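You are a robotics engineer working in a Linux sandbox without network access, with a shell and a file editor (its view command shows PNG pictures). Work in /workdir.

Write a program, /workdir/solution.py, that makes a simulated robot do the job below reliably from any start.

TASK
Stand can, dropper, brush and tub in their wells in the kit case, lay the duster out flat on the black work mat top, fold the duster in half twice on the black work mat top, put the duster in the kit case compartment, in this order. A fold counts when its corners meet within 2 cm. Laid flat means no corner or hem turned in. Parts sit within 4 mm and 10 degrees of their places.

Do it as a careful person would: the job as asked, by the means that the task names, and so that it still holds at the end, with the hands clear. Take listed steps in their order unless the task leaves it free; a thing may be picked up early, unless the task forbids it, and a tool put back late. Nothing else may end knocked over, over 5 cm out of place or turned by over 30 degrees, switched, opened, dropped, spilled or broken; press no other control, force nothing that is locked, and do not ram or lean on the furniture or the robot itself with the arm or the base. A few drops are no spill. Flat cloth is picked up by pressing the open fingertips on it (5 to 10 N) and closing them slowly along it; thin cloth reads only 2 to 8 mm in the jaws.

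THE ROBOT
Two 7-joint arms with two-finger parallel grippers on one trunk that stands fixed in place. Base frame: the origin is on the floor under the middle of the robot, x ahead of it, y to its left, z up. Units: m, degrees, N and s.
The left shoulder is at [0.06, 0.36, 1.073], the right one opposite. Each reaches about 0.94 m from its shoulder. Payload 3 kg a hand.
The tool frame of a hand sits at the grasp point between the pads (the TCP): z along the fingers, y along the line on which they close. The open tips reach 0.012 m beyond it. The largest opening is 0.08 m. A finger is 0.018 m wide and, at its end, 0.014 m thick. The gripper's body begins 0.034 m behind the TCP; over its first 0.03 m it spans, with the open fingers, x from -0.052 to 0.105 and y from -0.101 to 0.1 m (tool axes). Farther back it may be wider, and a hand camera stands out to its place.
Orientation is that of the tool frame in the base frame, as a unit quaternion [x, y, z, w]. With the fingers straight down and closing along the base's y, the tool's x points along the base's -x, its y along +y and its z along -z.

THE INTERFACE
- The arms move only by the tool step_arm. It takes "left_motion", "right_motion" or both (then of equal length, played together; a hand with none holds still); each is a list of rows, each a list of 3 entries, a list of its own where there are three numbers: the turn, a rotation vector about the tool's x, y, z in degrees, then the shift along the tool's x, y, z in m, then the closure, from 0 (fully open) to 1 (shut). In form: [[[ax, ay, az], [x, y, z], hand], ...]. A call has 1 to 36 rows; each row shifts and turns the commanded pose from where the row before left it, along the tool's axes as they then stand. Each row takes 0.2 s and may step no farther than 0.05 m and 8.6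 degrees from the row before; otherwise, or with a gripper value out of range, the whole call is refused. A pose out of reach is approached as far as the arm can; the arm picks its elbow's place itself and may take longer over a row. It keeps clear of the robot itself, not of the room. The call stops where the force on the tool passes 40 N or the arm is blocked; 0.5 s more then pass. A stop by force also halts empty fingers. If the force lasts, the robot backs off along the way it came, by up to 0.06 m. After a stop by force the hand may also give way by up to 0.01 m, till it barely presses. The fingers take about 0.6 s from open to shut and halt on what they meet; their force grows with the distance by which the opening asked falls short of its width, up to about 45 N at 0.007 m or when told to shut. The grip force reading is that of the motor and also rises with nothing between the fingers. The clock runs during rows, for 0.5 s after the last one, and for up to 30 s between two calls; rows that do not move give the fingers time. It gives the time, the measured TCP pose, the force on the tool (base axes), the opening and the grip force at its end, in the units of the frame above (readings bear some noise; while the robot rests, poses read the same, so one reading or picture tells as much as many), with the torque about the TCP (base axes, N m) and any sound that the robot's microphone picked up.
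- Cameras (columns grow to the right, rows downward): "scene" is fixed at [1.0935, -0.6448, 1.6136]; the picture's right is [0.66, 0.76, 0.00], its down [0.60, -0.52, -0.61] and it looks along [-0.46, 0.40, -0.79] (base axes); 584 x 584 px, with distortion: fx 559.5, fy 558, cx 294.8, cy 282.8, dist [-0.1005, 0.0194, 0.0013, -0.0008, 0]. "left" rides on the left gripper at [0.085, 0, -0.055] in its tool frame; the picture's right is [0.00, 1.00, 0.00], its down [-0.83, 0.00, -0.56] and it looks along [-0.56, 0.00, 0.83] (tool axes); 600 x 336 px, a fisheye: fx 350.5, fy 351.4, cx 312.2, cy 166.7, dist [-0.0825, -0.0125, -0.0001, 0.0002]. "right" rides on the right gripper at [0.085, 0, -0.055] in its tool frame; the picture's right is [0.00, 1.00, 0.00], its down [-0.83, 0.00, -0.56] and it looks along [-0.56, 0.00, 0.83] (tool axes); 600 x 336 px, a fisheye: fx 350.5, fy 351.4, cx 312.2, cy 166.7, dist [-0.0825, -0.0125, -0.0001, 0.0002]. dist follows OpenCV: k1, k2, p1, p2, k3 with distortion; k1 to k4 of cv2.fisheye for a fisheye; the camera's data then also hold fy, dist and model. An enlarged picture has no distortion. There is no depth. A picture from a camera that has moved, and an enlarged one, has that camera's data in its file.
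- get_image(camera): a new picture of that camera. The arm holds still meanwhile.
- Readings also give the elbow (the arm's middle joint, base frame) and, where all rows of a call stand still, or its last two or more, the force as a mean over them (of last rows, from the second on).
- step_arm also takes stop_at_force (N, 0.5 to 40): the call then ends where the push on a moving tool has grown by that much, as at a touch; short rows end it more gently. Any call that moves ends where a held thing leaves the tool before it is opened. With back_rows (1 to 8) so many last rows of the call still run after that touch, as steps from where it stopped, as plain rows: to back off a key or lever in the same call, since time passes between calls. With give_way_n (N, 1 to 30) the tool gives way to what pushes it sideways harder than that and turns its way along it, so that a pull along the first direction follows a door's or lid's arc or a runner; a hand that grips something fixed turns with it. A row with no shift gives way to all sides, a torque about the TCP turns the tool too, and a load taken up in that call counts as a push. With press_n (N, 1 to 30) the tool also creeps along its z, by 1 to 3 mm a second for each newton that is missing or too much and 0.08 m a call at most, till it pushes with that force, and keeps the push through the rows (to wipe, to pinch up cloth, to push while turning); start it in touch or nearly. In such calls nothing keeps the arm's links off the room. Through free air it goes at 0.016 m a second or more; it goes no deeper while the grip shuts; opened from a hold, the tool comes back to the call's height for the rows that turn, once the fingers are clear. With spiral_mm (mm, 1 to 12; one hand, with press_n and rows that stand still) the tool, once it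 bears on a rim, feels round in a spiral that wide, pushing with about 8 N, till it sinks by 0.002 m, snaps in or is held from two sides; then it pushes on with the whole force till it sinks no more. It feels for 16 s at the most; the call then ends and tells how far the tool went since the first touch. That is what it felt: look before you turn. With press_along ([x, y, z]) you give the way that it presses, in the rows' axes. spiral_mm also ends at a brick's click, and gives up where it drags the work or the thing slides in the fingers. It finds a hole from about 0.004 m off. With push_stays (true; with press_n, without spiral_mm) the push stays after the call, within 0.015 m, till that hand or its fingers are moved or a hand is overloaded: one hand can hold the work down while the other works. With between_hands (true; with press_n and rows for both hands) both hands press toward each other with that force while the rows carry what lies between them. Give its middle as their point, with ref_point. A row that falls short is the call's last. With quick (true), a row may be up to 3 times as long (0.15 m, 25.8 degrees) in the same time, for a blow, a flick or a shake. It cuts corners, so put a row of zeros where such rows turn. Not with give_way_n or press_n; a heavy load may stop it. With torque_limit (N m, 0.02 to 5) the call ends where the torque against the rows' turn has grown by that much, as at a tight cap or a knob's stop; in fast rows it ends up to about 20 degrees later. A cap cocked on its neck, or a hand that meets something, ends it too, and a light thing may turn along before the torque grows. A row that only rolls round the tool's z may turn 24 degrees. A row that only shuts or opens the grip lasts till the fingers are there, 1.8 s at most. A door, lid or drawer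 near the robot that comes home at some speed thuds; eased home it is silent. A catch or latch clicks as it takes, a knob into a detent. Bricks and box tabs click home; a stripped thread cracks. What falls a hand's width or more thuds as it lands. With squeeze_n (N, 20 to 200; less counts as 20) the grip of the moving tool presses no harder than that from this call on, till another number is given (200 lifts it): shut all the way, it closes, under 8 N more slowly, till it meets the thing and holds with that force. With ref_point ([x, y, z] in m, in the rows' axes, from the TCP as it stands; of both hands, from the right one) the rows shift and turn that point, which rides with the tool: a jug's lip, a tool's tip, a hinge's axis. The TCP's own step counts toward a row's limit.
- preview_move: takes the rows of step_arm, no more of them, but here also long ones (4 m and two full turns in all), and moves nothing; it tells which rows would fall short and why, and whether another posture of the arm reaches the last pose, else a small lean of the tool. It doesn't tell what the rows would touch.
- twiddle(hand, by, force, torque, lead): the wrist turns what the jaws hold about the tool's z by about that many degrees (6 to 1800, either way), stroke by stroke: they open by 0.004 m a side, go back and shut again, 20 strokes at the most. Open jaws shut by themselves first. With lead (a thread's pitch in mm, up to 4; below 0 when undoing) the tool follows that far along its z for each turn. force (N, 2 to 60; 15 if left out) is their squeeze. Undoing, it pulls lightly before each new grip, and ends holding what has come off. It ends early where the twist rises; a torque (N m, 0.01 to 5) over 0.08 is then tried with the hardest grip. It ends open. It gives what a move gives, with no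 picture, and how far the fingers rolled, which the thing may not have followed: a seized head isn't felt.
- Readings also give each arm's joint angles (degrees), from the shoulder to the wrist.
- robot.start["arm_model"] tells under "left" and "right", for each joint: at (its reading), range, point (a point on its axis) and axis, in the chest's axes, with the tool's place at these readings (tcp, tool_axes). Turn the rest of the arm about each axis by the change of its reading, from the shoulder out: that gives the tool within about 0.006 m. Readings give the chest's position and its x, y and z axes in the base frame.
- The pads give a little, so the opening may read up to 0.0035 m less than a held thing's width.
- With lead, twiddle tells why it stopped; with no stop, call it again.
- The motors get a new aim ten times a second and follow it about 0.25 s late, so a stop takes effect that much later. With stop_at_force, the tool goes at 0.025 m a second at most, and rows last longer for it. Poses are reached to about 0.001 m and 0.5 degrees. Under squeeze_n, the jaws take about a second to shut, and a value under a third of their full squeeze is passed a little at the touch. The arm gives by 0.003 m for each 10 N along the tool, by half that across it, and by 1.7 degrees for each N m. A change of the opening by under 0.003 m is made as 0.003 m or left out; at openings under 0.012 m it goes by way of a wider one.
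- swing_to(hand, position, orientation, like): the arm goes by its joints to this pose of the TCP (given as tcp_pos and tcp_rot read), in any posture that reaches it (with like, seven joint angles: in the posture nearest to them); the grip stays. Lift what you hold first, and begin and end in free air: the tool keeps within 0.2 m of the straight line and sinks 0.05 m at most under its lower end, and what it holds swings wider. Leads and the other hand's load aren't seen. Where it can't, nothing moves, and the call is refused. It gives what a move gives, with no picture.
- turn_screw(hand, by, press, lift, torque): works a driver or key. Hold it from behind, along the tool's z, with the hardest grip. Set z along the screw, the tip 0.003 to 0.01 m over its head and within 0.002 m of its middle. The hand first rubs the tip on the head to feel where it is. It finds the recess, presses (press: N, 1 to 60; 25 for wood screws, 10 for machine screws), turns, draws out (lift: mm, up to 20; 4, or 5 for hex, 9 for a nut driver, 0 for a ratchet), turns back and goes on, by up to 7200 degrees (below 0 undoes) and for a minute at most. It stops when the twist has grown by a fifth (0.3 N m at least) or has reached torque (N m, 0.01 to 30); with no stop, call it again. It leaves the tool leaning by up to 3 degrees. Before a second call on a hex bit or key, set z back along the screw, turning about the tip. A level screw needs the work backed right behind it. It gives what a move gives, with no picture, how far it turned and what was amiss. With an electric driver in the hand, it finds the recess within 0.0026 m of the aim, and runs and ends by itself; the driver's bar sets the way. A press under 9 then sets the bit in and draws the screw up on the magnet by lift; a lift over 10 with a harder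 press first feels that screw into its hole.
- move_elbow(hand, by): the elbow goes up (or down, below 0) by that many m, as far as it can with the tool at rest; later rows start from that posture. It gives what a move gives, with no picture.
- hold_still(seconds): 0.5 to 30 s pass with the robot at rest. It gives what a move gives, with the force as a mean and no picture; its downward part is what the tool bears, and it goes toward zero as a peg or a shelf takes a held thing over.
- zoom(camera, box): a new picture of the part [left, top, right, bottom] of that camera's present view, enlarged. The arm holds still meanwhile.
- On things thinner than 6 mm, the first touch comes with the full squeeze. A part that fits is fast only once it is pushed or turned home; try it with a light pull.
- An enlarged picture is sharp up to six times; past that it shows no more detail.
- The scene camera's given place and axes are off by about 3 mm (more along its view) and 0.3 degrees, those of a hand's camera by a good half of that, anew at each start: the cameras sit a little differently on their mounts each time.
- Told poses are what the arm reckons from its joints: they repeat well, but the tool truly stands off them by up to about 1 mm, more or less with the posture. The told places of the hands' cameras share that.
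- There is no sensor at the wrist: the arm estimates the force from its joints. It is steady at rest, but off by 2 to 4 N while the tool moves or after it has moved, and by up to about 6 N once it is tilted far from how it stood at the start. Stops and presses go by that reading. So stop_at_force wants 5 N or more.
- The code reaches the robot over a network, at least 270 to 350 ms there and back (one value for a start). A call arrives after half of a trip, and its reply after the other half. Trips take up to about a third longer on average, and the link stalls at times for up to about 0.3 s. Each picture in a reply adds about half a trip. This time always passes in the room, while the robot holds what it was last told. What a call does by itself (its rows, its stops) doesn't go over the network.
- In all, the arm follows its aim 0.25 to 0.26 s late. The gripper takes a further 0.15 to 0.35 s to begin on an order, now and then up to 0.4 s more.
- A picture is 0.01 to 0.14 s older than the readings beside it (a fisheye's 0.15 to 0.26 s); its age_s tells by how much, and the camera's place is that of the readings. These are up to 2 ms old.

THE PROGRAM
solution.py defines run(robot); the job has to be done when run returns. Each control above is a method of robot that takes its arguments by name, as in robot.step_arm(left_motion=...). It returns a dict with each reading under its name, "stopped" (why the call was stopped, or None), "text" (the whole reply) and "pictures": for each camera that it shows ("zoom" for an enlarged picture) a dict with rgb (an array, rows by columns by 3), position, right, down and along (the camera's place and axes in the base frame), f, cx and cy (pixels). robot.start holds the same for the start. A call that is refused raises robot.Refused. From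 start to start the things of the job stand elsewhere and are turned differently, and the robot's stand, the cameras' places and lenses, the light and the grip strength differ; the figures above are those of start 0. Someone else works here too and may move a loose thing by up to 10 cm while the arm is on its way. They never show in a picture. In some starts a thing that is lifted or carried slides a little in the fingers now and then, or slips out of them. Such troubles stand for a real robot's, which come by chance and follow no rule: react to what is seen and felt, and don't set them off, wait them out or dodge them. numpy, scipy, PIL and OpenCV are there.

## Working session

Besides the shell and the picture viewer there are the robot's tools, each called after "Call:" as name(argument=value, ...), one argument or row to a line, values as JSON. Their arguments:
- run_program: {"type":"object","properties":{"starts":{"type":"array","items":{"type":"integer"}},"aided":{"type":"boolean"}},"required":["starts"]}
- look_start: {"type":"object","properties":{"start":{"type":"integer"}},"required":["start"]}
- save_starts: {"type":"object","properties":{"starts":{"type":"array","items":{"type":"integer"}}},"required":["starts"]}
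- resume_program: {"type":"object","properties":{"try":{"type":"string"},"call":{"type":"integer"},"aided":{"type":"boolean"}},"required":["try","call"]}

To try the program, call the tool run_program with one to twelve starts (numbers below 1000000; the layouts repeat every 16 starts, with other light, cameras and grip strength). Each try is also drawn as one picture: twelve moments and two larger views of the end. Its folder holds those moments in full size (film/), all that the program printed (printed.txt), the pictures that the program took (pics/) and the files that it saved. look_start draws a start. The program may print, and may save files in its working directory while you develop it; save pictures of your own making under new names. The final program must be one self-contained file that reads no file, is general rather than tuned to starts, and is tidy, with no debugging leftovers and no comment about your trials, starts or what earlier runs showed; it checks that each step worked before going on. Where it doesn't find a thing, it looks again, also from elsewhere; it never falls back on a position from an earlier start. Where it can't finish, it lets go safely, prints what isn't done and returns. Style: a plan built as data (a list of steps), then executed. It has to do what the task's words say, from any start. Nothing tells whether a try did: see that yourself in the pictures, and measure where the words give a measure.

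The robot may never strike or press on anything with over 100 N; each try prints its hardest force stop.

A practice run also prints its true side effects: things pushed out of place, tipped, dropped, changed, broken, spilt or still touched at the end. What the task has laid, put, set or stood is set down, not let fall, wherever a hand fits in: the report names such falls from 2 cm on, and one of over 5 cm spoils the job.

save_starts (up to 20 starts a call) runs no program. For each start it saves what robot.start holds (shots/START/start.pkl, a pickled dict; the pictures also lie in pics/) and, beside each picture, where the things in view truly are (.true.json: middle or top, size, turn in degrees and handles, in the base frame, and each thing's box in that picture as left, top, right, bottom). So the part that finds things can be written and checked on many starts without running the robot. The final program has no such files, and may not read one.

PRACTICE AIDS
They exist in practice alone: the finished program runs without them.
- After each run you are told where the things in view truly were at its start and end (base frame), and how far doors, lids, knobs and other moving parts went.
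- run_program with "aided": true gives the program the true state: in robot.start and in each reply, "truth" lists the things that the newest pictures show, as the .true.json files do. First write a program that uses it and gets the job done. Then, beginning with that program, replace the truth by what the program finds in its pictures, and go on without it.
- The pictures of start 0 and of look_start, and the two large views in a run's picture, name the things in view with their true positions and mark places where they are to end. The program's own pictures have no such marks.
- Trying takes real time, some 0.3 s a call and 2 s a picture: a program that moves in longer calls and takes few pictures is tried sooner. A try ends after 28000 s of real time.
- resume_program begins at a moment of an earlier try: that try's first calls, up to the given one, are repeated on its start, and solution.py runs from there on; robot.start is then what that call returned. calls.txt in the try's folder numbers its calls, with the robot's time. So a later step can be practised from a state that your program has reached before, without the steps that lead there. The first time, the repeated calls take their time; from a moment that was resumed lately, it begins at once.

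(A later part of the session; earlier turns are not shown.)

```bash
cd /workdir; ls; wc -l src/*; cat src/00_head.py src/50_cloth.py
```

```text
dev
pics
runs
shots
solution.py
src
start0
   76 src/00_head.py
   70 src/10_view.py
  289 src/20_find.py
   74 src/25_outline.py
  214 src/30_arms.py
  463 src/40_parts.py
  196 src/50_cloth.py
  253 src/60_duster.py
   60 src/80_plan.py
 1695 total
"""Pack the cleaning kit: stand four parts in their wells, spread the duster, fold it twice and stow it."""
from collections import Counter
from collections.abc import Callable
from contextlib import suppress
from dataclasses import dataclass, replace
from functools import partial
from itertools import product

import cv2
import numpy as np
from scipy import ndimage
from scipy.optimize import least_squares
from scipy.spatial import cKDTree
from scipy.spatial.transform import Rotation

UP = np.array([0.0, 0.0, 1.0])

# ---------------------------------------------------------------- what the things are like (m)

TABLE_Z = 0.740
MAT_Z = 0.742
MAT_SIDE = 0.34
BENCH_MIDDLE = (0.8, -0.2)
RIGHT_RANGE = ((0.5, -0.8), (1.0, 0.0))     # the stretch of table where the right hand can work

# The case's frame: origin in the middle of the row of wells, x away from the compartment.
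CASE_FLOOR_Z, CASE_BLOCK_Z, CASE_RIM_Z = 0.744, 0.7695, 0.774
CASE_OUTLINE = ((-0.217, -0.103), (0.039, 0.103))
CASE_BLOCK = ((-0.035, -0.099), (0.035, 0.099))
CASE_COMPARTMENT = ((-0.212, -0.099), (-0.036, 0.099))


@dataclass(frozen=True)
class Part:
    """A round part. Heights count from its foot."""
    name: str
    rings: tuple        # (height, radius) at each corner of its outline and each change of colour
    bands: tuple        # (from, to, colour)
    grip_height: float
    grip_width: float
    well_y: float
    well_radius: float

    @property
    def height(self):
        return self.rings[-1][0]

    @property
    def radius(self):
        return max(r for _, r in self.rings)

    def radius_at(self, height):
        return np.interp(height, *zip(*self.rings))


CAN = Part(
    "can", rings=((.002, .0179), (.0243, .0178), (.0588, .0178), (.0833, .0182), (.106, .0183), (.108, .0171)),
    bands=((.005, .021, "red"), (.027, .056, "label"), (.062, .104, "red")),
    grip_height=0.094, grip_width=0.037, well_y=0.0715, well_radius=0.0194)
DROPPER = Part(
    "dropper", rings=((.002, .0101), (.0129, .0100), (.031, .0101), (.043, .0102), (.046, .0102), (.0505, .0069),
                      (.0593, .007), (.0626, .0029), (.074, .0015)),
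    bands=((.004, .011, "leaf"), (.015, .029, "label"), (.033, .041, "leaf"), (.045, .048, "label"),
           (.053, .061, "leaf")),
    grip_height=0.050, grip_width=0.020, well_y=0.0265, well_radius=0.0114)
BRUSH = Part(
    "brush", rings=((0, .014), (.031, .0139), (.048, .0116), (.057, .0118), (.083, .0145), (.090, .010)),
    bands=((.004, .044, "wood"), (.061, .088, "black")),
    grip_height=0.079, grip_width=0.028, well_y=-0.0145, well_radius=0.0149)
TUB = Part(
    "tub", rings=((0, .0227), (.018, .0226), (.0458, .0227), (.065, .0235), (.0766, .0236)),
    bands=((.003, .015, "blue"), (.021, .043, "label"), (.049, .062, "blue"), (.067, .075, "label")),
    grip_height=0.066, grip_width=0.047, well_y=-0.0685, well_radius=0.0244)
PARTS = (CAN, DROPPER, BRUSH, TUB)




# ---------------------------------------------------------------- handling cloth

GAP = 0.04              # the width of cloth that a pinch gathers
TOUCH_Z = 0.7575        # the TCP's height with the fingertips on cloth that lies on the mat
YAWS = {"left": (-250, 90), "right": (-130, 200)}
LEEWAY = 60             # the degrees by which a hand may lean to reach farther
NOWHERE = dict.fromkeys(SHOULDERS, np.zeros(3))


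def in_reach(hand, pose, leeway=LEEWAY, level=np.zeros(3)):
    """The pose leaned away from the shoulder, about its fingertips, till the arm reaches it; `level` stays level."""
    tips = pose.at + 0.012 * pose.pointing
    away = tips - SHOULDERS[hand]
    away = unit((away - away @ level * level)[:2])
    for extra in range(0, leeway + 1, 2):
        leaned = replace(pose, lean=np.add(pose.lean[:2], extra * away))
        leaned = replace(leaned, at=tips - 0.012 * leaned.pointing)
        if reach_left(hand, leaned) >= 0.012:
            break
    return leaned


def drawn_in(way, leeway=LEEWAY):
    """A list of {hand: pose}, moved toward the robot as far as the arms need."""
    for by in np.arange(0, 0.08, 0.004):
        moved = [{hand: pose.shifted(by * heading(160)) for hand, pose in poses.items()} for poses in way]
        if min(reach_left(hand, in_reach(hand, pose, leeway)) for poses in moved for hand, pose in poses.items()) >= 0.006:
            break
    return moved


def nip(hand, point, across, yaw, gap=GAP, lean=(0.0, 0.0), z=TOUCH_Z, leeway=LEEWAY):
    """The pose with the open fingertips on the cloth round a point, closing along a heading, at about that yaw."""
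    yaw = min((y for y in across + 90 + 180 * np.arange(-4, 4) if YAWS[hand][0] < y < YAWS[hand][1]),
              key=lambda y: abs(y - yaw))
    pose = Pose(np.r_[point[:2], z - 0.012], yaw, lean, gap)
    pose = in_reach(hand, pose.shifted(-0.012 * pose.pointing), leeway, heading(across) * (gap > 0))
    return pose.shifted(0.009 * abs(pose.turn.as_matrix()[2, 0]) * UP)


def steep_drape(length, drag):
    """Stations (how far before its end, how far above) of a way that sets hanging cloth down on its lower edge."""
    arc = ((length + 0.014, length + 0.022), (length + 0.012, length), (0.62 * length + 0.004, 0.7 * length),
           (0.27 * length + 0.004, 0.37 * length), (0, 0.08 * length), (-drag, 0))
    return [(back + drag, up) for back, up in arc]


def trailing_drape(length):
    """Stations of a way that first trails the lower edges over the mat, so that none of several layers tucks in."""
    return [(length + 0.075, length + 0.02), (length + 0.04, length - 0.022), (length - 0.01, length - 0.022),
            (0.52 * length, 0.5 * length), (0.012, 0.08 * length), (0, 0)]


def parted(poses, by):
    """Poses of one hand or both, each moved that far away from the other."""
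    middle = np.mean([pose.at for pose in poses.values()], 0)
    return {hand: pose.shifted(by * unit((pose.at - middle) * [1, 1, 0])) for hand, pose in poses.items()}


class Hands:
    """Pinches, drapes and lets go of cloth with one hand or both."""

    def __init__(self, arms):
        self.arms = arms
        self.nips = {}          # how each hand was to be set on the cloth
        self.outward = NOWHERE  # the side of the finger that slid, where only one did
        self.held = {}          # the pose at which each hand pinched
        self.leeway = LEEWAY
        self.misses = 0         # pinches that have failed in a row

    def go(self, poses, step=0.025):
        """Lead the hands through a list of {hand: pose}."""
        self.arms.move({hand: [in_reach(hand, at[hand], self.leeway) for at in poses] for hand in poses[0]}, step)

    def hover(self, nips):
        """Bring the open hands over their nips, each from its own side."""
        now = self.arms.pose
        self.go([{hand: now[hand].raised_to(max(now[hand].at[2], TRAVEL_Z)) for hand in nips},
                 {hand: in_reach(hand, pose.raised_to(TRAVEL_Z)) for hand, pose in parted(nips, 0.04).items()},
                 {hand: pose.shifted(0.06 * UP) for hand, pose in parted(nips, 0.008).items()},
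                 {hand: pose.shifted(0.022 * UP) for hand, pose in nips.items()}], step=0.045)

    def press(self, ways, force):
        """Follow poses with the fingertips pressed down."""
        down = unit(sum(self.arms.pose[hand].turn.inv().apply(-UP) for hand in ways))
        self.arms.play(ways, press_n=force, press_along=down.tolist())

    def touch(self, nips, leeway=LEEWAY):
        """Set the fingertips down on the cloth; returns the poses reached."""
        self.leeway = leeway
        self.hover(nips)
        self.arms.play({hand: [pose] for hand, pose in nips.items()}, step=0.006, stop_at_force=7)
        return {hand: self.arms.pose[hand].opened(pose.opening) for hand, pose in nips.items()}

    def rise(self, hands):
        now = {hand: self.arms.pose[hand] for hand in hands}
        self.arms.play({hand: [parted(now, apart)[hand].shifted(rise * UP) for rise, apart in ((0.02, 0.002), (0.1, 0.025))]
                        for hand in hands})

    def tug(self, nips, ways):
        """Draw the cloth over the mat under the shut fingertips."""
        self.press({hand: [pose.shifted(ways[hand] * share) for share in (0, 0, 0, 0, *np.linspace(0.125, 1, 8))]
                    for hand, pose in self.touch(nips).items()}, 4)
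        self.rise(nips)

    def pinch(self, nips, outward=NOWHERE, thickest=FULL_OPENING, leeway=LEEWAY, force=7):
        """Press the fingertips on the cloth and close them slowly; with `outward`, only the outer finger slides."""
        arms = self.arms
        self.held, self.nips, self.outward = self.touch(nips, leeway), nips, outward
        steps = int(max(pose.opening - 0.008 for pose in nips.values()) / 0.0045)
        self.press({hand: [pose.opened(w).shifted(outward[hand] * (w - pose.opening) / 2)
                           for w in [pose.opening] * 4 + [*np.linspace(pose.opening, 0.008, steps + 1)[1:], 0, 0, 0]]
                    for hand, pose in self.held.items()}, force)
        for _ in range(4):
            ways = {hand: way for hand in nips if (way := self.regrip(hand, thickest))}
            if ways:
                arms.play(ways)
        self.held = {hand: arms.pose[hand].opened(0) for hand in nips}
        for hand in nips:
            if not self.holds(hand) or arms.width(hand) > thickest:
                self.misses += 1
                raise Trouble(f"the {hand} hand has pinched {1000 * arms.width(hand):.1f} mm of cloth")
        self.misses = 0

    def regrip(self, hand, thickest):
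        """The poses that grip anew where the jaws have halted on a bunch and so hold loosely; else none."""
        pose, width = self.arms.pose[hand], self.arms.width(hand)
        if width > thickest:
            eased = pose.raised_to(self.nips[hand].at[2] + 0.003)
            return [eased.opened(w) for w in (0.016, 0.016, 0.016, 0.011, 0.006, 0, 0, 0)]
        if self.arms.reply[hand + "_gripper_force"] < 11:
            return [pose.opened(w) for w in [max(width + 0.002, 0.005)] * 3 + [0] * 5]
        return []

    def grip_anew(self, hands):
        """Ease the jaws round cloth that rests on the mat, so that no layer stays caught on a fingertip."""
        self.arms.move({hand: [self.arms.pose[hand].opened(w) for w in [0.009] * 3 + [0] * 4] for hand in hands})

    def holds(self, hand):
        return self.arms.width(hand) > 0.001

    def check_hold(self):
        for hand in self.held:
            if not self.holds(hand):
                raise Trouble(f"the duster is not in the {hand} hand")

    def middle(self):
        return np.mean([pose.at for pose in self.held.values()], 0)

    def placed(self, point, z, turn=0.0, lean=np.zeros(3)):
        """The holding hands, as far apart as they pinched, with their middle at a point and a height."""
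        about = Rotation.from_euler("z", turn, degrees=True)
        return {hand: Pose(np.r_[point[:2], z] + about.apply((pose.at - self.middle()) * [1, 1, 0]), pose.yaw + turn,
                           (about.apply([*pose.lean[:2], 0]) + lean)[:2]) for hand, pose in self.held.items()}

    def carry(self, poses, step=0.025):
        self.go(poses, step)
        self.check_hold()

    def lift(self, *rises):
        start = self.middle()
        self.carry([drawn_in([self.placed(start, start[2] + rise)], self.leeway)[0] for rise in rises])

    def drape(self, stations, end, toward, turn, trail=0.0, step=0.018):
        """Lay hanging cloth down along a direction, with the fingers trailing by some degrees, up to an end point."""
        way = drawn_in([self.placed(end - toward * back, end[2] + up, turn, -trail * toward) for back, up in stations],
                       self.leeway)
        self.carry(way[:1])
        self.carry(way[1:], step)

    def release(self, outward=np.zeros(3), opening=0.03, sweep=0.0):
        """Open and rise; with `outward`, only the outer finger moves, and then the inner one sweeps the loop over."""
        ways = {}
        for hand in self.held:
            way = [self.arms.pose[hand].opened(w).shifted(outward * w / 2)
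                   for w in opening * np.array([0.25, 0.5, 0.75, 1, 1, 1])]
            ways[hand] = way + [way[-1].shifted(share * sweep * outward + rise * UP)
                                for share, rise in ((0.5, 0.006), (1, 0.012), (1, 0.03), (1, 0.1))]
        self.held = {}
        self.arms.play(ways)

    def unpinch(self, outward):
        """Let go by undoing the pinch: the fingertips stroke the gathered cloth flat."""
        arms, nips = self.arms, {hand: self.nips[hand] for hand in self.held}
        arms.play({hand: [arms.pose[hand].shifted(-0.008 * outward[hand]).raised_to(pose.at[2])]
                   for hand, pose in nips.items()}, step=0.005)
        ways = {}
        for hand, pose in nips.items():
            widest = pose.opening + (0.012 if outward[hand].any() else 0.003)
            ways[hand] = [arms.pose[hand].opened(w).shifted(outward[hand] * w / 2)
                          for w in [0, 0, 0, *np.linspace(0.008, widest, 10), widest]]
        self.press(ways, 4 if any(outward[hand].any() for hand in nips) else 6)
        self.held = {}
        self.rise(nips)
```

```bash
cd /workdir; cat src/60_duster.py src/80_plan.py
```

```text
# ---------------------------------------------------------------- spreading, folding and stowing the duster

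RUMPLED, OPEN, FLAT, STRIP, SQUARE, STOWED = range(6)               # how far the duster has got
ASIDE = Pose(np.array([0.52, 0.25, 1.04]), -90.0, opening=GAP)      # where the left hand waits
FOLD_HEADING = 160      # the first fold is laid down this way, so that both hands reach the second
STRIP_GAP = 0.06        # a pinch of two layers gathers this much
WHOLE, HALF = (0.255, 0.28), (0.108, 0.156)                         # the lengths of a spread and of a folded side


class Duster:
    """Spreads the duster on the mat, folds it and stows it."""

    def __init__(self, bench):
        self.bench, self.arms, self.eyes = bench, bench.arms, bench.eyes
        self.hands = Hands(bench.arms)
        self.outline = None
        self.stage = RUMPLED

    def has_got_to(self, stage):
        return self.stage >= stage

    def on_mat(self, x, y, z):
        """A point counted from the mat's middle, along the base's axes."""
        return np.r_[self.bench.mat.origin + [x, y], z]

    def margin(self, points):
        """How far inside the mat's edge the outermost of the points lies."""
        return MAT_SIDE / 2 - np.abs(self.bench.mat.from_base(points)).max()

    def looks(self, stage):
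        """Whether the outline last seen fits a stage."""
        outline = self.outline
        if stage == STOWED:
            return within(self.bench.case.from_base(outline.rim), CASE_COMPARTMENT, -0.004).all()
        if stage == SQUARE:
            return outline.share < 0.31
        if stage == STRIP:
            return 0.46 < outline.share < 0.56 and outline.has_sides(HALF, (0.24, 0.29))
        if stage == FLAT:
            return (outline.share > 0.97 and outline.has_sides(WHOLE, WHOLE) and outline.bluntest_corner() < 109
                    and self.margin(outline.rim) > -0.006)
        return stage == RUMPLED or outline.share > 0.66 and self.margin(outline.middle) > 0

    def look(self, around, radius=0.2):
        """Look down on a place; tells whether the duster is there, all of it in view."""
        above = {hand: in_reach(hand, pose.raised_to(max(pose.at[2], TRAVEL_Z)))
                 for hand, pose in parted(self.arms.pose, 0.025).items()}
        aside = ASIDE.shifted([0, max(around[1] + 0.1, 0), 0])
        self.arms.move({"left": [above["left"], above["left"].toward(aside, 0.25), aside],
                        "right": [above["right"], above["right"],
                                  looking_at(around - [0.04, 0, 0], 2.5 * radius, 0, opening=GAP)]}, step=0.048)
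        for hand in SHOULDERS:
            self.arms.unwind(hand)
        view = self.eyes.zoom("right", around, radius)
        self.outline = find_duster(view, around, 1.3 * radius)
        return self.outline is not None and view.shows(self.outline.rim, border=4).all()

    def find(self, around=None):
        """Get the duster's outline where it is thought to be; else wherever a view of the whole bench shows it."""
        if around is not None and self.look(around):
            return
        for view in self.bench.overviews():
            rough = self.outline or find_duster(view, np.r_[BENCH_MIDDLE, CLOTH_Z], 0.7, 0.003)
            if rough and (self.look(rough.middle) or self.outline and self.look(self.outline.middle, 0.24)):
                return
            self.outline = None
        raise Trouble("the duster is not to be seen")

    def judge(self, aim, around=None):
        """Look at the duster, on the mat unless told otherwise, and note how far it has got, up to an aim."""
        self.find(self.on_mat(0, 0, MAT_Z) if around is None else around)
        self.stage = next(filter(self.looks, range(aim, -1, -1)))

    def lift_from_dish(self):
        """Pinch the two near corners, clear of the dish's walls, and lift them till the duster hangs spread."""
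        corners = self.outline.corners()
        forward = bearing(corners[2] + corners[3] - corners[0] - corners[1])
        ahead, left = heading(forward), heading(forward + 90)
        wider = 0.008 * min(self.hands.misses, 3)
        depth = (self.outline.rim @ ahead).min() + 0.034 + wider / 2
        self.hands.pinch({hand: nip(hand, corner + ahead * (depth - corner @ ahead) + inset * left, forward, yaw,
                                    gap + wider, (0, 12), 0.762)
                          for hand, corner, inset, yaw, gap in (("left", corners[0], -0.012, -90, 0.026),
                                                                ("right", corners[1], 0.017, 90, GAP))})
        start = self.hands.middle()
        self.hands.carry([self.hands.placed(start + 0.01 * ahead, start[2] + 0.06)], step=0.02)
        self.hands.held = {hand: Pose(start + [0, side * 0.116, 0], -90 * side) for hand, side in zip(SHOULDERS, (1, -1))}
        self.hands.carry([self.hands.placed(start - [0, 0.05, 0], 1.02)], step=0.035)

    def take_near_corners(self):
        """Pinch the near corners, close to their side edges. Returns the heading faced and how deep the pinches are."""
        corners = self.outline.corners()
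        forward = bearing(corners[0] - corners[1]) - 90
        ahead, left = heading(forward), heading(forward + 90)
        nips = {}
        for hand, corner, side in zip(SHOULDERS, corners, (1, -1)):
            edge = (self.outline.beside(corner, -40 * side) - corner) @ left
            point = corner + ahead * (0.010 + 0.004 * (self.hands.misses % 3) + GAP / 2) + left * (edge - side * 0.013)
            nips[hand] = nip(hand, point, forward, -side * 110)
        if np.linalg.norm(nips["left"].at - nips["right"].at) < 0.155:
            del nips["left"]        # there is no room for both hands
        self.hands.pinch(nips, dict.fromkeys(SHOULDERS, -ahead))
        return forward, (self.hands.middle() - corners[:2].mean(0)) @ ahead

    def lay_away(self, turn=0.0):
        """Drape the hanging duster away from the robot, so that its free edge lies flat on the near side."""
        stations = ((-0.16, 1.03, 0), (-0.15, 0.995, 0), (-0.06, 0.91, 10), (0.02, 0.845, 20), (0.07, 0.795, 25))
        way = drawn_in([self.hands.placed(self.on_mat(x, 0.01, 0), z, turn, lean * heading(0)) for x, z, lean in stations],
                       leeway=10)
        self.hands.carry(way[:1], step=0.035)
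        self.hands.carry(way[1:])
        self.hands.release(opening=GAP)

    def open_out(self):
        """Lift the duster by its near corners, so that the rest falls open, and lay it on the mat."""
        self.find(self.outline and self.outline.middle)
        if self.bench.mat.from_base(self.outline.middle)[1] > MAT_SIDE / 2:
            self.lift_from_dish()
            self.lay_away()
        else:
            forward, _ = self.take_near_corners()
            self.hands.lift(0.04, DUSTER_SIDE)
            self.lay_away(-forward)
        self.judge(OPEN)

    def pull_taut(self):
        """Draw the near corners back and apart, till the sides and the near edge have no slack."""
        corners = self.outline.corners()
        left = unit(corners[0] - corners[1])
        apart = np.clip(DUSTER_SIDE - np.linalg.norm(corners[0] - corners[1]), 0, 0.04) / 2 + 0.002
        back = np.cross(UP, left)
        nips, ways = {}, {}
        for hand, near, far, side in zip(SHOULDERS, corners, corners[::-1], (1, -1)):
            nips[hand] = nip(hand, near - 0.012 * back - 0.012 * side * left, bearing(back), -90 * side, 0)
            slack = np.clip(DUSTER_SIDE - np.linalg.norm(near - far), 0, 0.04)
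            ways[hand] = back * (slack + np.clip(self.margin(near + slack * back) - 0.005, 0, 0.008)) + side * apart * left
        self.hands.tug(nips, ways)

    def lay_flat(self):
        """Take the near corners, drape the duster toward the robot and pull it taut."""
        forward, inset = self.take_near_corners()
        length, toward = DUSTER_SIDE - inset, heading(180)
        self.hands.lift(0.04, length + 0.03)
        self.hands.drape(steep_drape(length, 0.008), self.on_mat(inset - 0.133, 0.012, 0.768), toward, -forward, step=0.022)
        self.hands.unpinch(dict.fromkeys(SHOULDERS, toward))
        self.judge(OPEN)
        for _ in range(2):
            if self.stage < FLAT and self.outline.share > 0.88:
                self.pull_taut()
                self.judge(FLAT)
        if self.stage < FLAT:
            self.stage = RUMPLED        # the far corners fall open when it is lifted next, the near ones the time after

    def fold_once(self):
        """Pinch both ends of the middle line, lift it till the halves hang together, and drape them."""
        corners = self.outline.corners()
        left, right = (corners[0] + corners[3]) / 2, (corners[1] + corners[2]) / 2
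        line = bearing(left - right)
        self.hands.pinch({hand: nip(hand, end + 0.001 * heading(line - 90) - side * 0.02 * heading(line), line + 90, -90 * side)
                          for hand, end, side in zip(SHOULDERS, (left, right), (1, -1))})
        length, toward = (DUSTER_SIDE - GAP) / 2, heading(FOLD_HEADING)
        self.hands.lift(0.04, length + 0.03)
        middle = self.on_mat(-0.053, 0.012, 0.761)
        self.hands.drape(steep_drape(length, 0.012), middle + toward * (length - DUSTER_SIDE / 4), toward,
                         FOLD_HEADING - 90 - line, trail=12)
        self.hands.release(toward)
        self.judge(STRIP)

    def bulges(self, hand, toward):
        """Whether the lowest layer has caught on a hand's front finger, and so loops out ahead of it."""
        pose, view = self.arms.pose[hand], self.eyes.look(hand)
        ahead = 0.006 * np.sign(pose.turn.inv().apply(toward)[1])
        below_finger = pose.at + pose.turn.apply([(0.009, ahead, z) for z in np.arange(0.012, 0.03, 0.001)])
        return view.sample(below_finger, colour_map(view, "yellow")).mean() > 0.08

    def strip_nips(self):
        """How the hands pinch the middle of the strip, leaning apart, and the direction along the strip.

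        The left one takes the closed edge. At the open edge the lower layer stands out a little: the right hand sets
        the low side of its fingertips on that, so that the lower layer is gathered and takes the upper one along."""
        corners = self.outline.corners(FOLD_HEADING + 180)
        toward = unit(corners[2] - corners[3])
        out = np.cross(UP, toward)
        closed, opened = self.outline.edge(corners[:2].mean(0), -out), self.outline.edge(corners[2:].mean(0), out)
        view = self.bench.look_at(opened, 0.17, 0, 0.06)
        rim = [rim_near(view, opened + side * (STRIP_GAP / 2 + 0.004) * toward, out) for side in (-1, 1)]
        along = bearing(rim[1] - rim[0])
        for lean in range(24, 8, -1):
            inset = 0.0105 - 0.001 / np.tan(np.radians(lean)) + 0.003 * self.hands.misses
            right = nip("right", np.mean(rim, 0) - inset * out, along, bearing(-out), STRIP_GAP,
                        -lean * heading(along + 90)[:2], TOUCH_Z + 0.001, leeway=0)
            if reach_left("right", right) > -0.008:
                break
        left = nip("left", closed + 0.0195 * out, bearing(toward), bearing(out), STRIP_GAP, 22 * out[:2], TOUCH_Z + 0.001, 0)
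        return {"left": left, "right": right}, toward

    def fold_again(self):
        """Fold the strip as the sheet was folded."""
        nips, toward = self.strip_nips()
        self.hands.pinch(nips, thickest=0.0055, leeway=0)
        self.hands.held = parted(self.hands.held, 0.0015)
        length, turn = (DUSTER_SIDE - STRIP_GAP) / 2 + 0.005, -10
        toward = heading(bearing(toward) + turn)
        drape = partial(self.hands.drape, end=self.on_mat(-0.06, -0.09, 0.765), toward=toward, turn=turn, trail=20)
        self.hands.lift(0.04, length + 0.03)
        drape(trailing_drape(length))
        for _ in range(2):
            caught = [hand for hand in SHOULDERS if self.bulges(hand, toward)]
            if not caught:
                break
            self.hands.grip_anew(caught)
            drape([(0.04, 0.6 * length), (0.1, length + 0.03), *trailing_drape(length)])
        self.hands.release(toward, 0.04, 0.015)
        self.judge(SQUARE)

    def stow(self):
        """Take the folded duster by its last fold and draw it, its front well clear of the wall, into the compartment."""
        case, corners = self.bench.case, self.outline.corners(FOLD_HEADING - 90)
        out, along = heading(bearing(corners[0] - corners[1]) + 90), heading(case.yaw - 90)
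        edge = self.outline.edge(self.outline.middle, out)
        gap = 0.036 + 0.004 * self.hands.misses

        # The hand stands almost upright, so that its inner finger pins all the layers while the outer one slides.
        self.hands.pinch({"right": nip("right", edge + (0.004 - gap / 2) * out, bearing(out), -30, gap, -3 * out[:2], TOUCH_Z + 0.002)},
                         {"right": out})
        turn = (bearing(along) - bearing(out) + 180) % 360 - 180
        x, wall = np.mean(CASE_COMPARTMENT, 0)[0] - 0.005, CASE_OUTLINE[1][1]
        stations = ((0.11, 0.785, -5), (0.07, 0.815, -13), (0.035, 0.835, -17), (-0.02, 0.835, -17), (-0.08, 0.815, -13),
                    (-0.112, 0.785, -5), (-0.145, 0.765, 3))
        reached = case.from_base(edge)[1] - wall
        ahead = [station for station in stations if station[0] < reached] or stations[-1:]
        self.hands.carry([self.hands.placed(self.hands.middle() + 0.02 * out * (reached > 0.06), 0.775)]
                         + [self.hands.placed(case.to_base(x, wall + y, 0), z, turn, lean * along) for y, z, lean in ahead],
                         step=0.011)
        self.hands.release(along, sweep=0.008)
        self.judge(STOWED, case.to_base(x, 0, MAT_Z))

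    def recover(self):
        """After a mishap: lay down what the hands still hold, and look how the duster lies."""
        arms, hands = self.arms, self.hands
        arms.read(arms.robot.hold_still(seconds=0.5))
        height = max((arms.pose[hand].at[2] for hand in hands.held), default=0)
        if height > 0.82:
            hands.held = {hand: arms.pose[hand].opened(0) for hand in hands.held if hands.holds(hand)}
            if hands.held:
                self.lay_away()
        elif height > 0.775:
            hands.release()
        elif hands.held:
            hands.unpinch(hands.outward)
        self.judge(self.stage, self.outline and self.outline.middle)


# ---------------------------------------------------------------- the plan

@dataclass(frozen=True, eq=False)
class Step:
    name: str
    act: Callable           # does the step and looks at the outcome
    done: Callable          # tells, from what was last seen, whether the step is done
    recover: Callable       # makes things safe after the step has failed
    tries: int


def plan(bench):
    parts, duster = Parts(bench), Duster(bench)

    def stow_and_look_over():
        duster.stow()
        parts.check_wells()

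    return [
        Step("find the mat and the case", bench.get_bearings, bench.has_bearings, bench.clear_hands, 3),
        *(Step(f"stand the {part.name} in its well", partial(parts.stand, part), partial(parts.is_seated, part),
               parts.recover, 16) for part in PARTS),
        *(Step(name, act, partial(duster.has_got_to, stage), duster.recover, tries) for name, act, stage, tries in (
            ("open the duster out on the mat", duster.open_out, OPEN, 8),
            ("lay the duster flat", duster.lay_flat, FLAT, 8),
            ("fold the duster once", duster.fold_once, STRIP, 4),
            ("fold the duster again", duster.fold_again, SQUARE, 4),
            ("put the duster in the compartment", stow_and_look_over, STOWED, 4)))]


def execute(steps, mishaps):
    """Do the first step that is not done, again and again, till none is left or one has had all its tries."""
    tried, failed = Counter(), None
    while step := failed or next((step for step in steps if not step.done()), None):
        try:
            if failed:
                failed = None
                step.recover()
            elif tried[step] < step.tries:
                step.act()
                if not step.done():
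                    raise Trouble("it does not look right")
                tried[step] += 1
            else:
                return
        except mishaps as mishap:
            print(f"{step.name}: {mishap}")
            tried[step] += 1
            failed = step if tried[step] <= step.tries else None


def run(robot):
    bench = Bench(robot)
    steps = plan(bench)
    execute(steps, (Trouble, robot.Refused))
    bench.clear_hands()
    undone = [step.name for step in steps if not step.done()]
    print("not done: " + "; ".join(undone) if undone else "all done")
```

```bash
cd /workdir; cat dev/t_w.py | head -40; python3 dev/t_w.py '098_*'; python3 dev/t_f9.py '098_*'; cat dev/x_all.py; cat dev/devtools.py | head -120
```

```text
import sys,glob,re
for run in sys.argv[1:]:
  for d in sorted(glob.glob(f'/workdir/runs/{run}')):
    L=open(d+'/log.txt').read().splitlines(); m=re.search(r'f2 (\d+)',open(d+'/printed.txt').read())
    for i in [k for k,x in enumerate(L) if '===== fold the duster again' in x]:
        P=[x for x in L[i:i+16] if x.startswith('#')]; j=next((k for k,x in enumerate(P) if 'press_n' in x),None)
        if j is None: continue
        T=[float(re.search(r' t=([\d.]+)',x).group(1)) for x in P[j-1:j+1]]
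        print(d[-3:], m and m.group(1), f"{T[1]-T[0]:.1f}s", *[' '.join(f"{h}{float(w)*1e3:.1f}g{float(g):.0f}z{float(z)*1e3-750:.1f}" for h,z,w,g in re.findall(r'\| ([lr]) \[[^\]]*,([\d.]+)\] F\S* w([\d.]+) g([\d.]+)',x))+' |' for x in P[j:j+3] if 'zoom' not in x])
224 10 8.9s l3.2g29z9.1 r3.8g37z6.9 | l3.2g30z43.5 r3.8g37z42.8 |
225 29 6.3s l3.5g33z8.7 r7.8g23z6.3 | r3.9g33z8.9 | l3.5g33z43.3 r3.9g34z48.3 |
226 16 16.5s l4.3g9z8.8 r4.0g25z8.0 | l3.5g25z9.2 | l3.2g26z42.8 r4.0g25z44.2 |
227 13 9.7s l7.4g2z8.7 r6.3g2z7.0 | l3.1g41z13.3 r3.2g41z13.8 | l3.1g41z52.1 r3.2g41z52.9 |
228 16 3.0s l44.8g0z8.7 r44.2g0z6.8 | l8.7g23z14.2 r0.0g11z14.0 | l9.3g23z13.3 |
228 16 11.4s l8.2g4z8.5 r4.4g22z8.3 | l6.9g4z9.6 | l3.5g23z14.1 |
229 9 13.2s l3.3g39z8.0 r4.0g39z7.1 | l3.3g39z43.1 r4.0g39z40.8 |
230 22 10.0s l2.9g45z8.5 r6.5g5z7.2 | r3.6g46z11.3 | l2.9g46z45.5 r3.6g45z49.0 |
231 9 8.3s l3.6g25z8.7 r4.6g25z7.9 | l3.1g25z43.6 r4.6g25z40.8 |
232 13 4.9s l3.5g23z8.3 r4.2g26z7.4 | l3.5g23z42.5 r4.2g26z42.1 |
233 18 5.7s l3.4g27z9.7 r4.3g27z7.2 | l3.4g27z44.3 r4.3g27z45.0 |
234 17 11.8s l3.4g37z9.4 r3.7g36z7.1 | l3.4g36z43.0 r3.7g36z43.1 |
237 57 11.8s l4.1g10z9.8 r9.7g26z7.4 | l3.5g27z10.8 r3.5g27z8.6 | l3.5g28z43.8 r3.5g27z48.7 |
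224 lift S   1 dt   2 | z 64.6 65.2 pre  11 | f2 a  -2  -4   1   5 t   2   1  -6   3 = 10 | end a  -3  -2   1   5 t  -0   2   1  -2 =  8 z   4   3   1   2 8.0
225 lift S  17 dt   4 | z 63.9 64.8 pre  29 | f2 a   7 -15  -6  14 t   4   0  -8   4 = 29 | end a   8 -13  -9  14 t   0   4   1  -6 = 29 z   1   3   1   1 3.9
226 lift S  -6 dt   2 | z 64.9 64.6 pre  15 | f2 a  -4  -4   6   1 t   2   4  -9   3 = 16 | end a  -4  -3   5   0 t   2   6  -7  -0 = 15 z   4   2   1   4 3.3
227 lift S  -1 dt  -2 | z 67.3 65.8 pre  15 | f2 a  -1  -3   1   3 t   1   4  -8   3 = 13 | end a  -4  -3   1   5 t  -3  11   1  -9 = 22 z   4   5   1   5 8.8
228 lift S  -3 dt   1 | z 69.3 65.3 pre  18 | f2 a  -6   0   4   1 t   3   2  -9   4 = 16 | end a  -7   1   3   3 t   2  11  -4  -9 = 19 z   5   5   1   2 10.6
229 lift S  -3 dt   1 | z 67.4 64.6 pre  10 | f2 a  -4   0   1   3 t   2   1  -6   3 =  9 | end a  -4  -2  -1   6 t   1   9  -5  -5 = 16 z   6   5   1   1 8.3
230 lift S  12 dt   3 | z 67.5 64.0 pre  23 | f2 a   4  -9  -7  12 t   3   2  -8   3 = 22 | end a   1 -12  -9  20 t   7   5  -5  -6 = 34 z   1   3   1   1 3.6
231 lift S   4 dt  -2 | z 65.9 64.7 pre  11 | f2 a  -3  -2  -0   5 t   2   1  -5   2 =  9 | end a  -4  -4  -0  10 t  -1   8  -0  -7 = 21 z   5   4   1   4 9.6
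232 lift S  -2 dt   6 | z 66.0 65.0 pre  15 | f2 a  -1  -4  -0   5 t   4   1  -8   3 = 13 | end a  -3  -3   1   4 t   2   2  -3  -2 =  8 z   4   3   1   5 9.9
233 lift S   4 dt   5 | z 65.6 65.2 pre  18 | f2 a   2  -8  -3   9 t   3   1  -7   3 = 18 | end a   2  -6  -2   7 t  -3   6   3  -6 = 18 z   3   4   1   1 10.8
234 lift S   4 dt   6 | z 65.7 64.0 pre  16 | f2 a   3  -8  -4   9 t   2   2  -6   2 = 17 | end a   2  -4  -4   8 t  -1   2  -1  -0 = 12 z   1   3   1   1 7.1
237 lift S   9 dt  -0 | z 66.0 66.0 pre  67 | f2 a  13 -38   7  19 t  -2   6  -7   3 = 57 | end a  10 -34   7  16 t  -5  12  -6  -0 = 52 z   2   7   1   1 3.2
import json
def rec(**k): log('REC', json.dumps(k, default=lambda v: np.round(v, 5).tolist()))
def mm(v): return str((np.array(v)*1000).round().astype(int).tolist()).replace(' ', '')
def maxd(C): return round(max(np.linalg.norm(p-q) for p in C for q in C)*1000)
def by_place(C): return [int(np.argmax(C[:, :2] @ d)) for d in ((-1,1), (-1,-1), (1,-1), (1,1))]
STATE = dict(order=[0,1,2,3], notes=[], stage='')
def own():
    t = TRUTH.get('duster'); return None if t is None else np.array(t['own_corners'])[STATE['order']]
_judge = Duster.judge
def judge(self, aim, around=None):
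    _judge(self, aim, around); o = self.outline; C = own()
    log('   JUDGE', aim, self.stage, round(o.share, 3), round(o.bluntest_corner()), TRUTH.get('duster'))
    if C is None: return
    if aim == FLAT: STATE['order'] = by_place(np.array(TRUTH['duster']['own_corners']))
    rec(stage=STATE['stage'], tag='done', aim=aim, got=self.stage, C=own(), Q=o.corners(), n=self.arms.robot.n)
    F = np.array([-heading(FOLD_HEADING), heading(FOLD_HEADING-90)]).T
    if aim == STRIP: STATE['notes'].append(f"f1 {mm((C[3]-C[0])@F)}{mm((C[2]-C[1])@F)}")
    if aim == SQUARE: STATE['notes'].append(f"f2 {maxd(C)} {mm((C-C.mean(0))@F)}")
    if aim == STOWED: STATE['notes'].append(f"end {maxd(C)}")
Duster.judge = judge
_lift = Hands.lift
def lift(self, *rises):
    if STATE['stage'].startswith('fold') and PROBE and len(rises) > 1:
        _lift(self, rises[0]); rises = rises[1:]
        for c in SHOULDERS if 'again' in STATE['stage'] else (): Eyes.zoom(STATE['eyes'], c, self.arms.pose[c].at, 0.04)
        rec(stage=STATE['stage'], tag='lift', C=own(), **{h: self.arms.pose[h].at for h in SHOULDERS}, w=[self.arms.width(h) for h in SHOULDERS], n=self.arms.robot.n)
    _lift(self, *rises)
Hands.lift = lift
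_press = Hands.press
def press(self, ways, force):
    look = False and STATE['stage'].startswith('lay') and force == 4 and self.held
    if look:
        for c in SHOULDERS: self.arms.robot.get_image(camera=c)
    _press(self, ways, force)
    if look:
        for c in SHOULDERS: self.arms.robot.get_image(camera=c)
Hands.press = press
_pinch = Hands.pinch
def pinch(self, nips, *a, **k):
    try: _pinch(self, nips, *a, **k)
    finally:
        if STATE['stage'] in ('fold the duster again', 'put the duster in the compartment'): STATE['notes'].append('w' + '/'.join(f"{self.arms.width(h)*1e3:.1f}" for h in nips))
Hands.pinch = pinch
_bulges = Duster.bulges
def bulges(self, hand, toward):
    r = _bulges(self, hand, toward); C = own()
    if C is not None: rec(stage=STATE['stage'], tag='draped', hand=hand, r=bool(r), C=C, **{h: self.arms.pose[h].at for h in SHOULDERS})
    if r or hand == 'right': STATE['notes'].append(f"{'B' + hand[0] if r else ''}{maxd(C) if C is not None and hand == 'right' else ''}")
    return r
Duster.bulges = bulges
_plan = plan
def plan(bench):
    STATE['eyes'] = bench.eyes
    def wrap(step):
        def act():
            STATE['stage'] = step.name; log('=====', step.name, 'call', bench.arms.robot.n)
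            try: step.act()
            except Exception as e:
                log('TROUBLE', traceback.format_exc() if not isinstance(e, Trouble) else e)
                raise Trouble(str(e).replace('; the commanded pose is now the measured one', '')[-70:]) if isinstance(e, Trouble) else e
        def recover():
            log('===== recover', step.name, 'call', bench.arms.robot.n); step.recover()
        return replace(step, act=act, recover=recover)
    return [wrap(s) for s in _plan(bench) if not any(k in s.name for k in SKIP)]
_run = run
PROBE = False; SKIP = ()
def run(robot):
    try: _run(Spy(robot))
    except Exception as e:
        log(traceback.format_exc()); print('CRASH', repr(e)[:200])
    print(*STATE['notes'])


# ======== dev only
import time, traceback, pickle
_LOG = open('log.txt', 'w')
np.set_printoptions(precision=4, suppress=True, linewidth=200)
def log(*a):
    print(*[round(x, 4) if isinstance(x, float) else x for x in a], file=_LOG, flush=True)
TRUTH = {}
_NAMES = {'can': 'spray can', 'dropper': 'oil dropper', 'brush': 'dusting brush', 'tub': 'swab tub'}
class Spy:
    def __init__(s, robot):
        s._r = robot; s.start = dict(robot.start); s.Refused = robot.Refused; s.n = 0; s.t0 = time.time()
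        if not s.start.get('pictures') or len(s.start['pictures']) < 3:
            s.start['pictures'] = {}
            for c in ('scene', 'left', 'right'):
                r = robot.get_image(camera=c); s._t(r); s.start['pictures'][c] = r['pictures'][c]
        s._t(robot.start)
    def _t(s, r):
        for t in r.get('truth', []) or []: TRUTH[t['name']] = t
    def __getattr__(s, name):
        f = getattr(s._r, name)
        def g(**kw):
            r = f(**kw); s.n += 1; s._t(r)
            o = ','.join(f"{k[0]}{len(v)}" if k.endswith('motion') else f'{k}={v}' for k, v in kw.items())
            if name == 'step_arm':
                log(f"#{s.n} t={r['clock']} real={time.time()-s.t0:.0f}", o, 'STOP ' + str(r['stopped']).replace('the force on the tool changed by as much as was asked; the commanded pose now lies on the row\'s line, as far along as the tool got', 'touch').replace('stopped in ', '') if r['stopped'] else '', r.get('sound', ''),
                    *[f"| {h[0]} {r[h+'_tcp_pos']} F{r[h+'_wrist_force']} w{r[h+'_width']} g{r[h+'_gripper_force']} J{[round(j) for j in r[h+'_joint angles']]} R{roll_mm(r,h)} T{Rotation.from_quat(r[h+'_tcp_rot']).inv().apply(r[h+'_wrist_torque'])[0]:.2f}".replace(', ', ',') for h in ('left', 'right') if h + '_motion' in kw])
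                extra = {k: v for k, v in r.items() if k not in s._r.start and k not in ('truth', 'pictures', 'arm_model') and 'joints allow' not in k and 'stopped in' not in k and 'mean force' not in k}
                if extra: log('    extra', extra)
            else:
                log(f"#{s.n}", name, o, *[v for k, v in r.items() if 'fall short' in k])
            return r
        return g
def _wrap(name, show):
    f = globals()[name]
    def g(*a, **k):
        r = f(*a, **k)
        try: log('   ', name, *show(r, *a, **k))
        except Exception as e: log('   ', name, 'logfail', e)
        return r
    globals()[name] = g
def _vs(part, foot, axis):
    t = TRUTH.get(_NAMES[part.name])
    return '' if t is None else f"err {((foot + axis * part.height / 2 - t['centre']) * 1e3).round(1)} tilt {t.get('tilt')}"
_wrap('fit_part', lambda r, v, p, *a, **k: (p.name, r[0], np.degrees(r[1][:2]).round(1), round(r[2], 2), _vs(p, r[0], r[1])))
_wrap('find_fallen_part', lambda r, v, p, *a, **k: (p.name, len(v), *((*r, _vs(p, *r)) if r else ())))
_wrap('fills_well', lambda r, v, p, *a, **k: (p.name, r))
_wrap('sits_at', lambda r, v, p, *a, **k: (p.name, r))
_wrap('follow_case', lambda r, *a, **k: (r,))
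_wrap('fit_wells', lambda r, *a, **k: (r[0].origin, round(r[0].yaw, 2), round(r[2], 2)))
_wrap('find_case', lambda r, *a, **k: (r,))
_wrap('find_mat', lambda r, *a, **k: (r,))
_fw = fit_wells
def fit_wells(*a, **k):
    r = _fw(*a, **k)
    if len(a[0]) > 1: log('mount', list(map(float, r[1].round(6))))
    return r
def roll_mm(r, h):
    return round(37 * Rotation.from_quat(r[h + '_tcp_rot']).as_matrix()[2, 1], 2)
```

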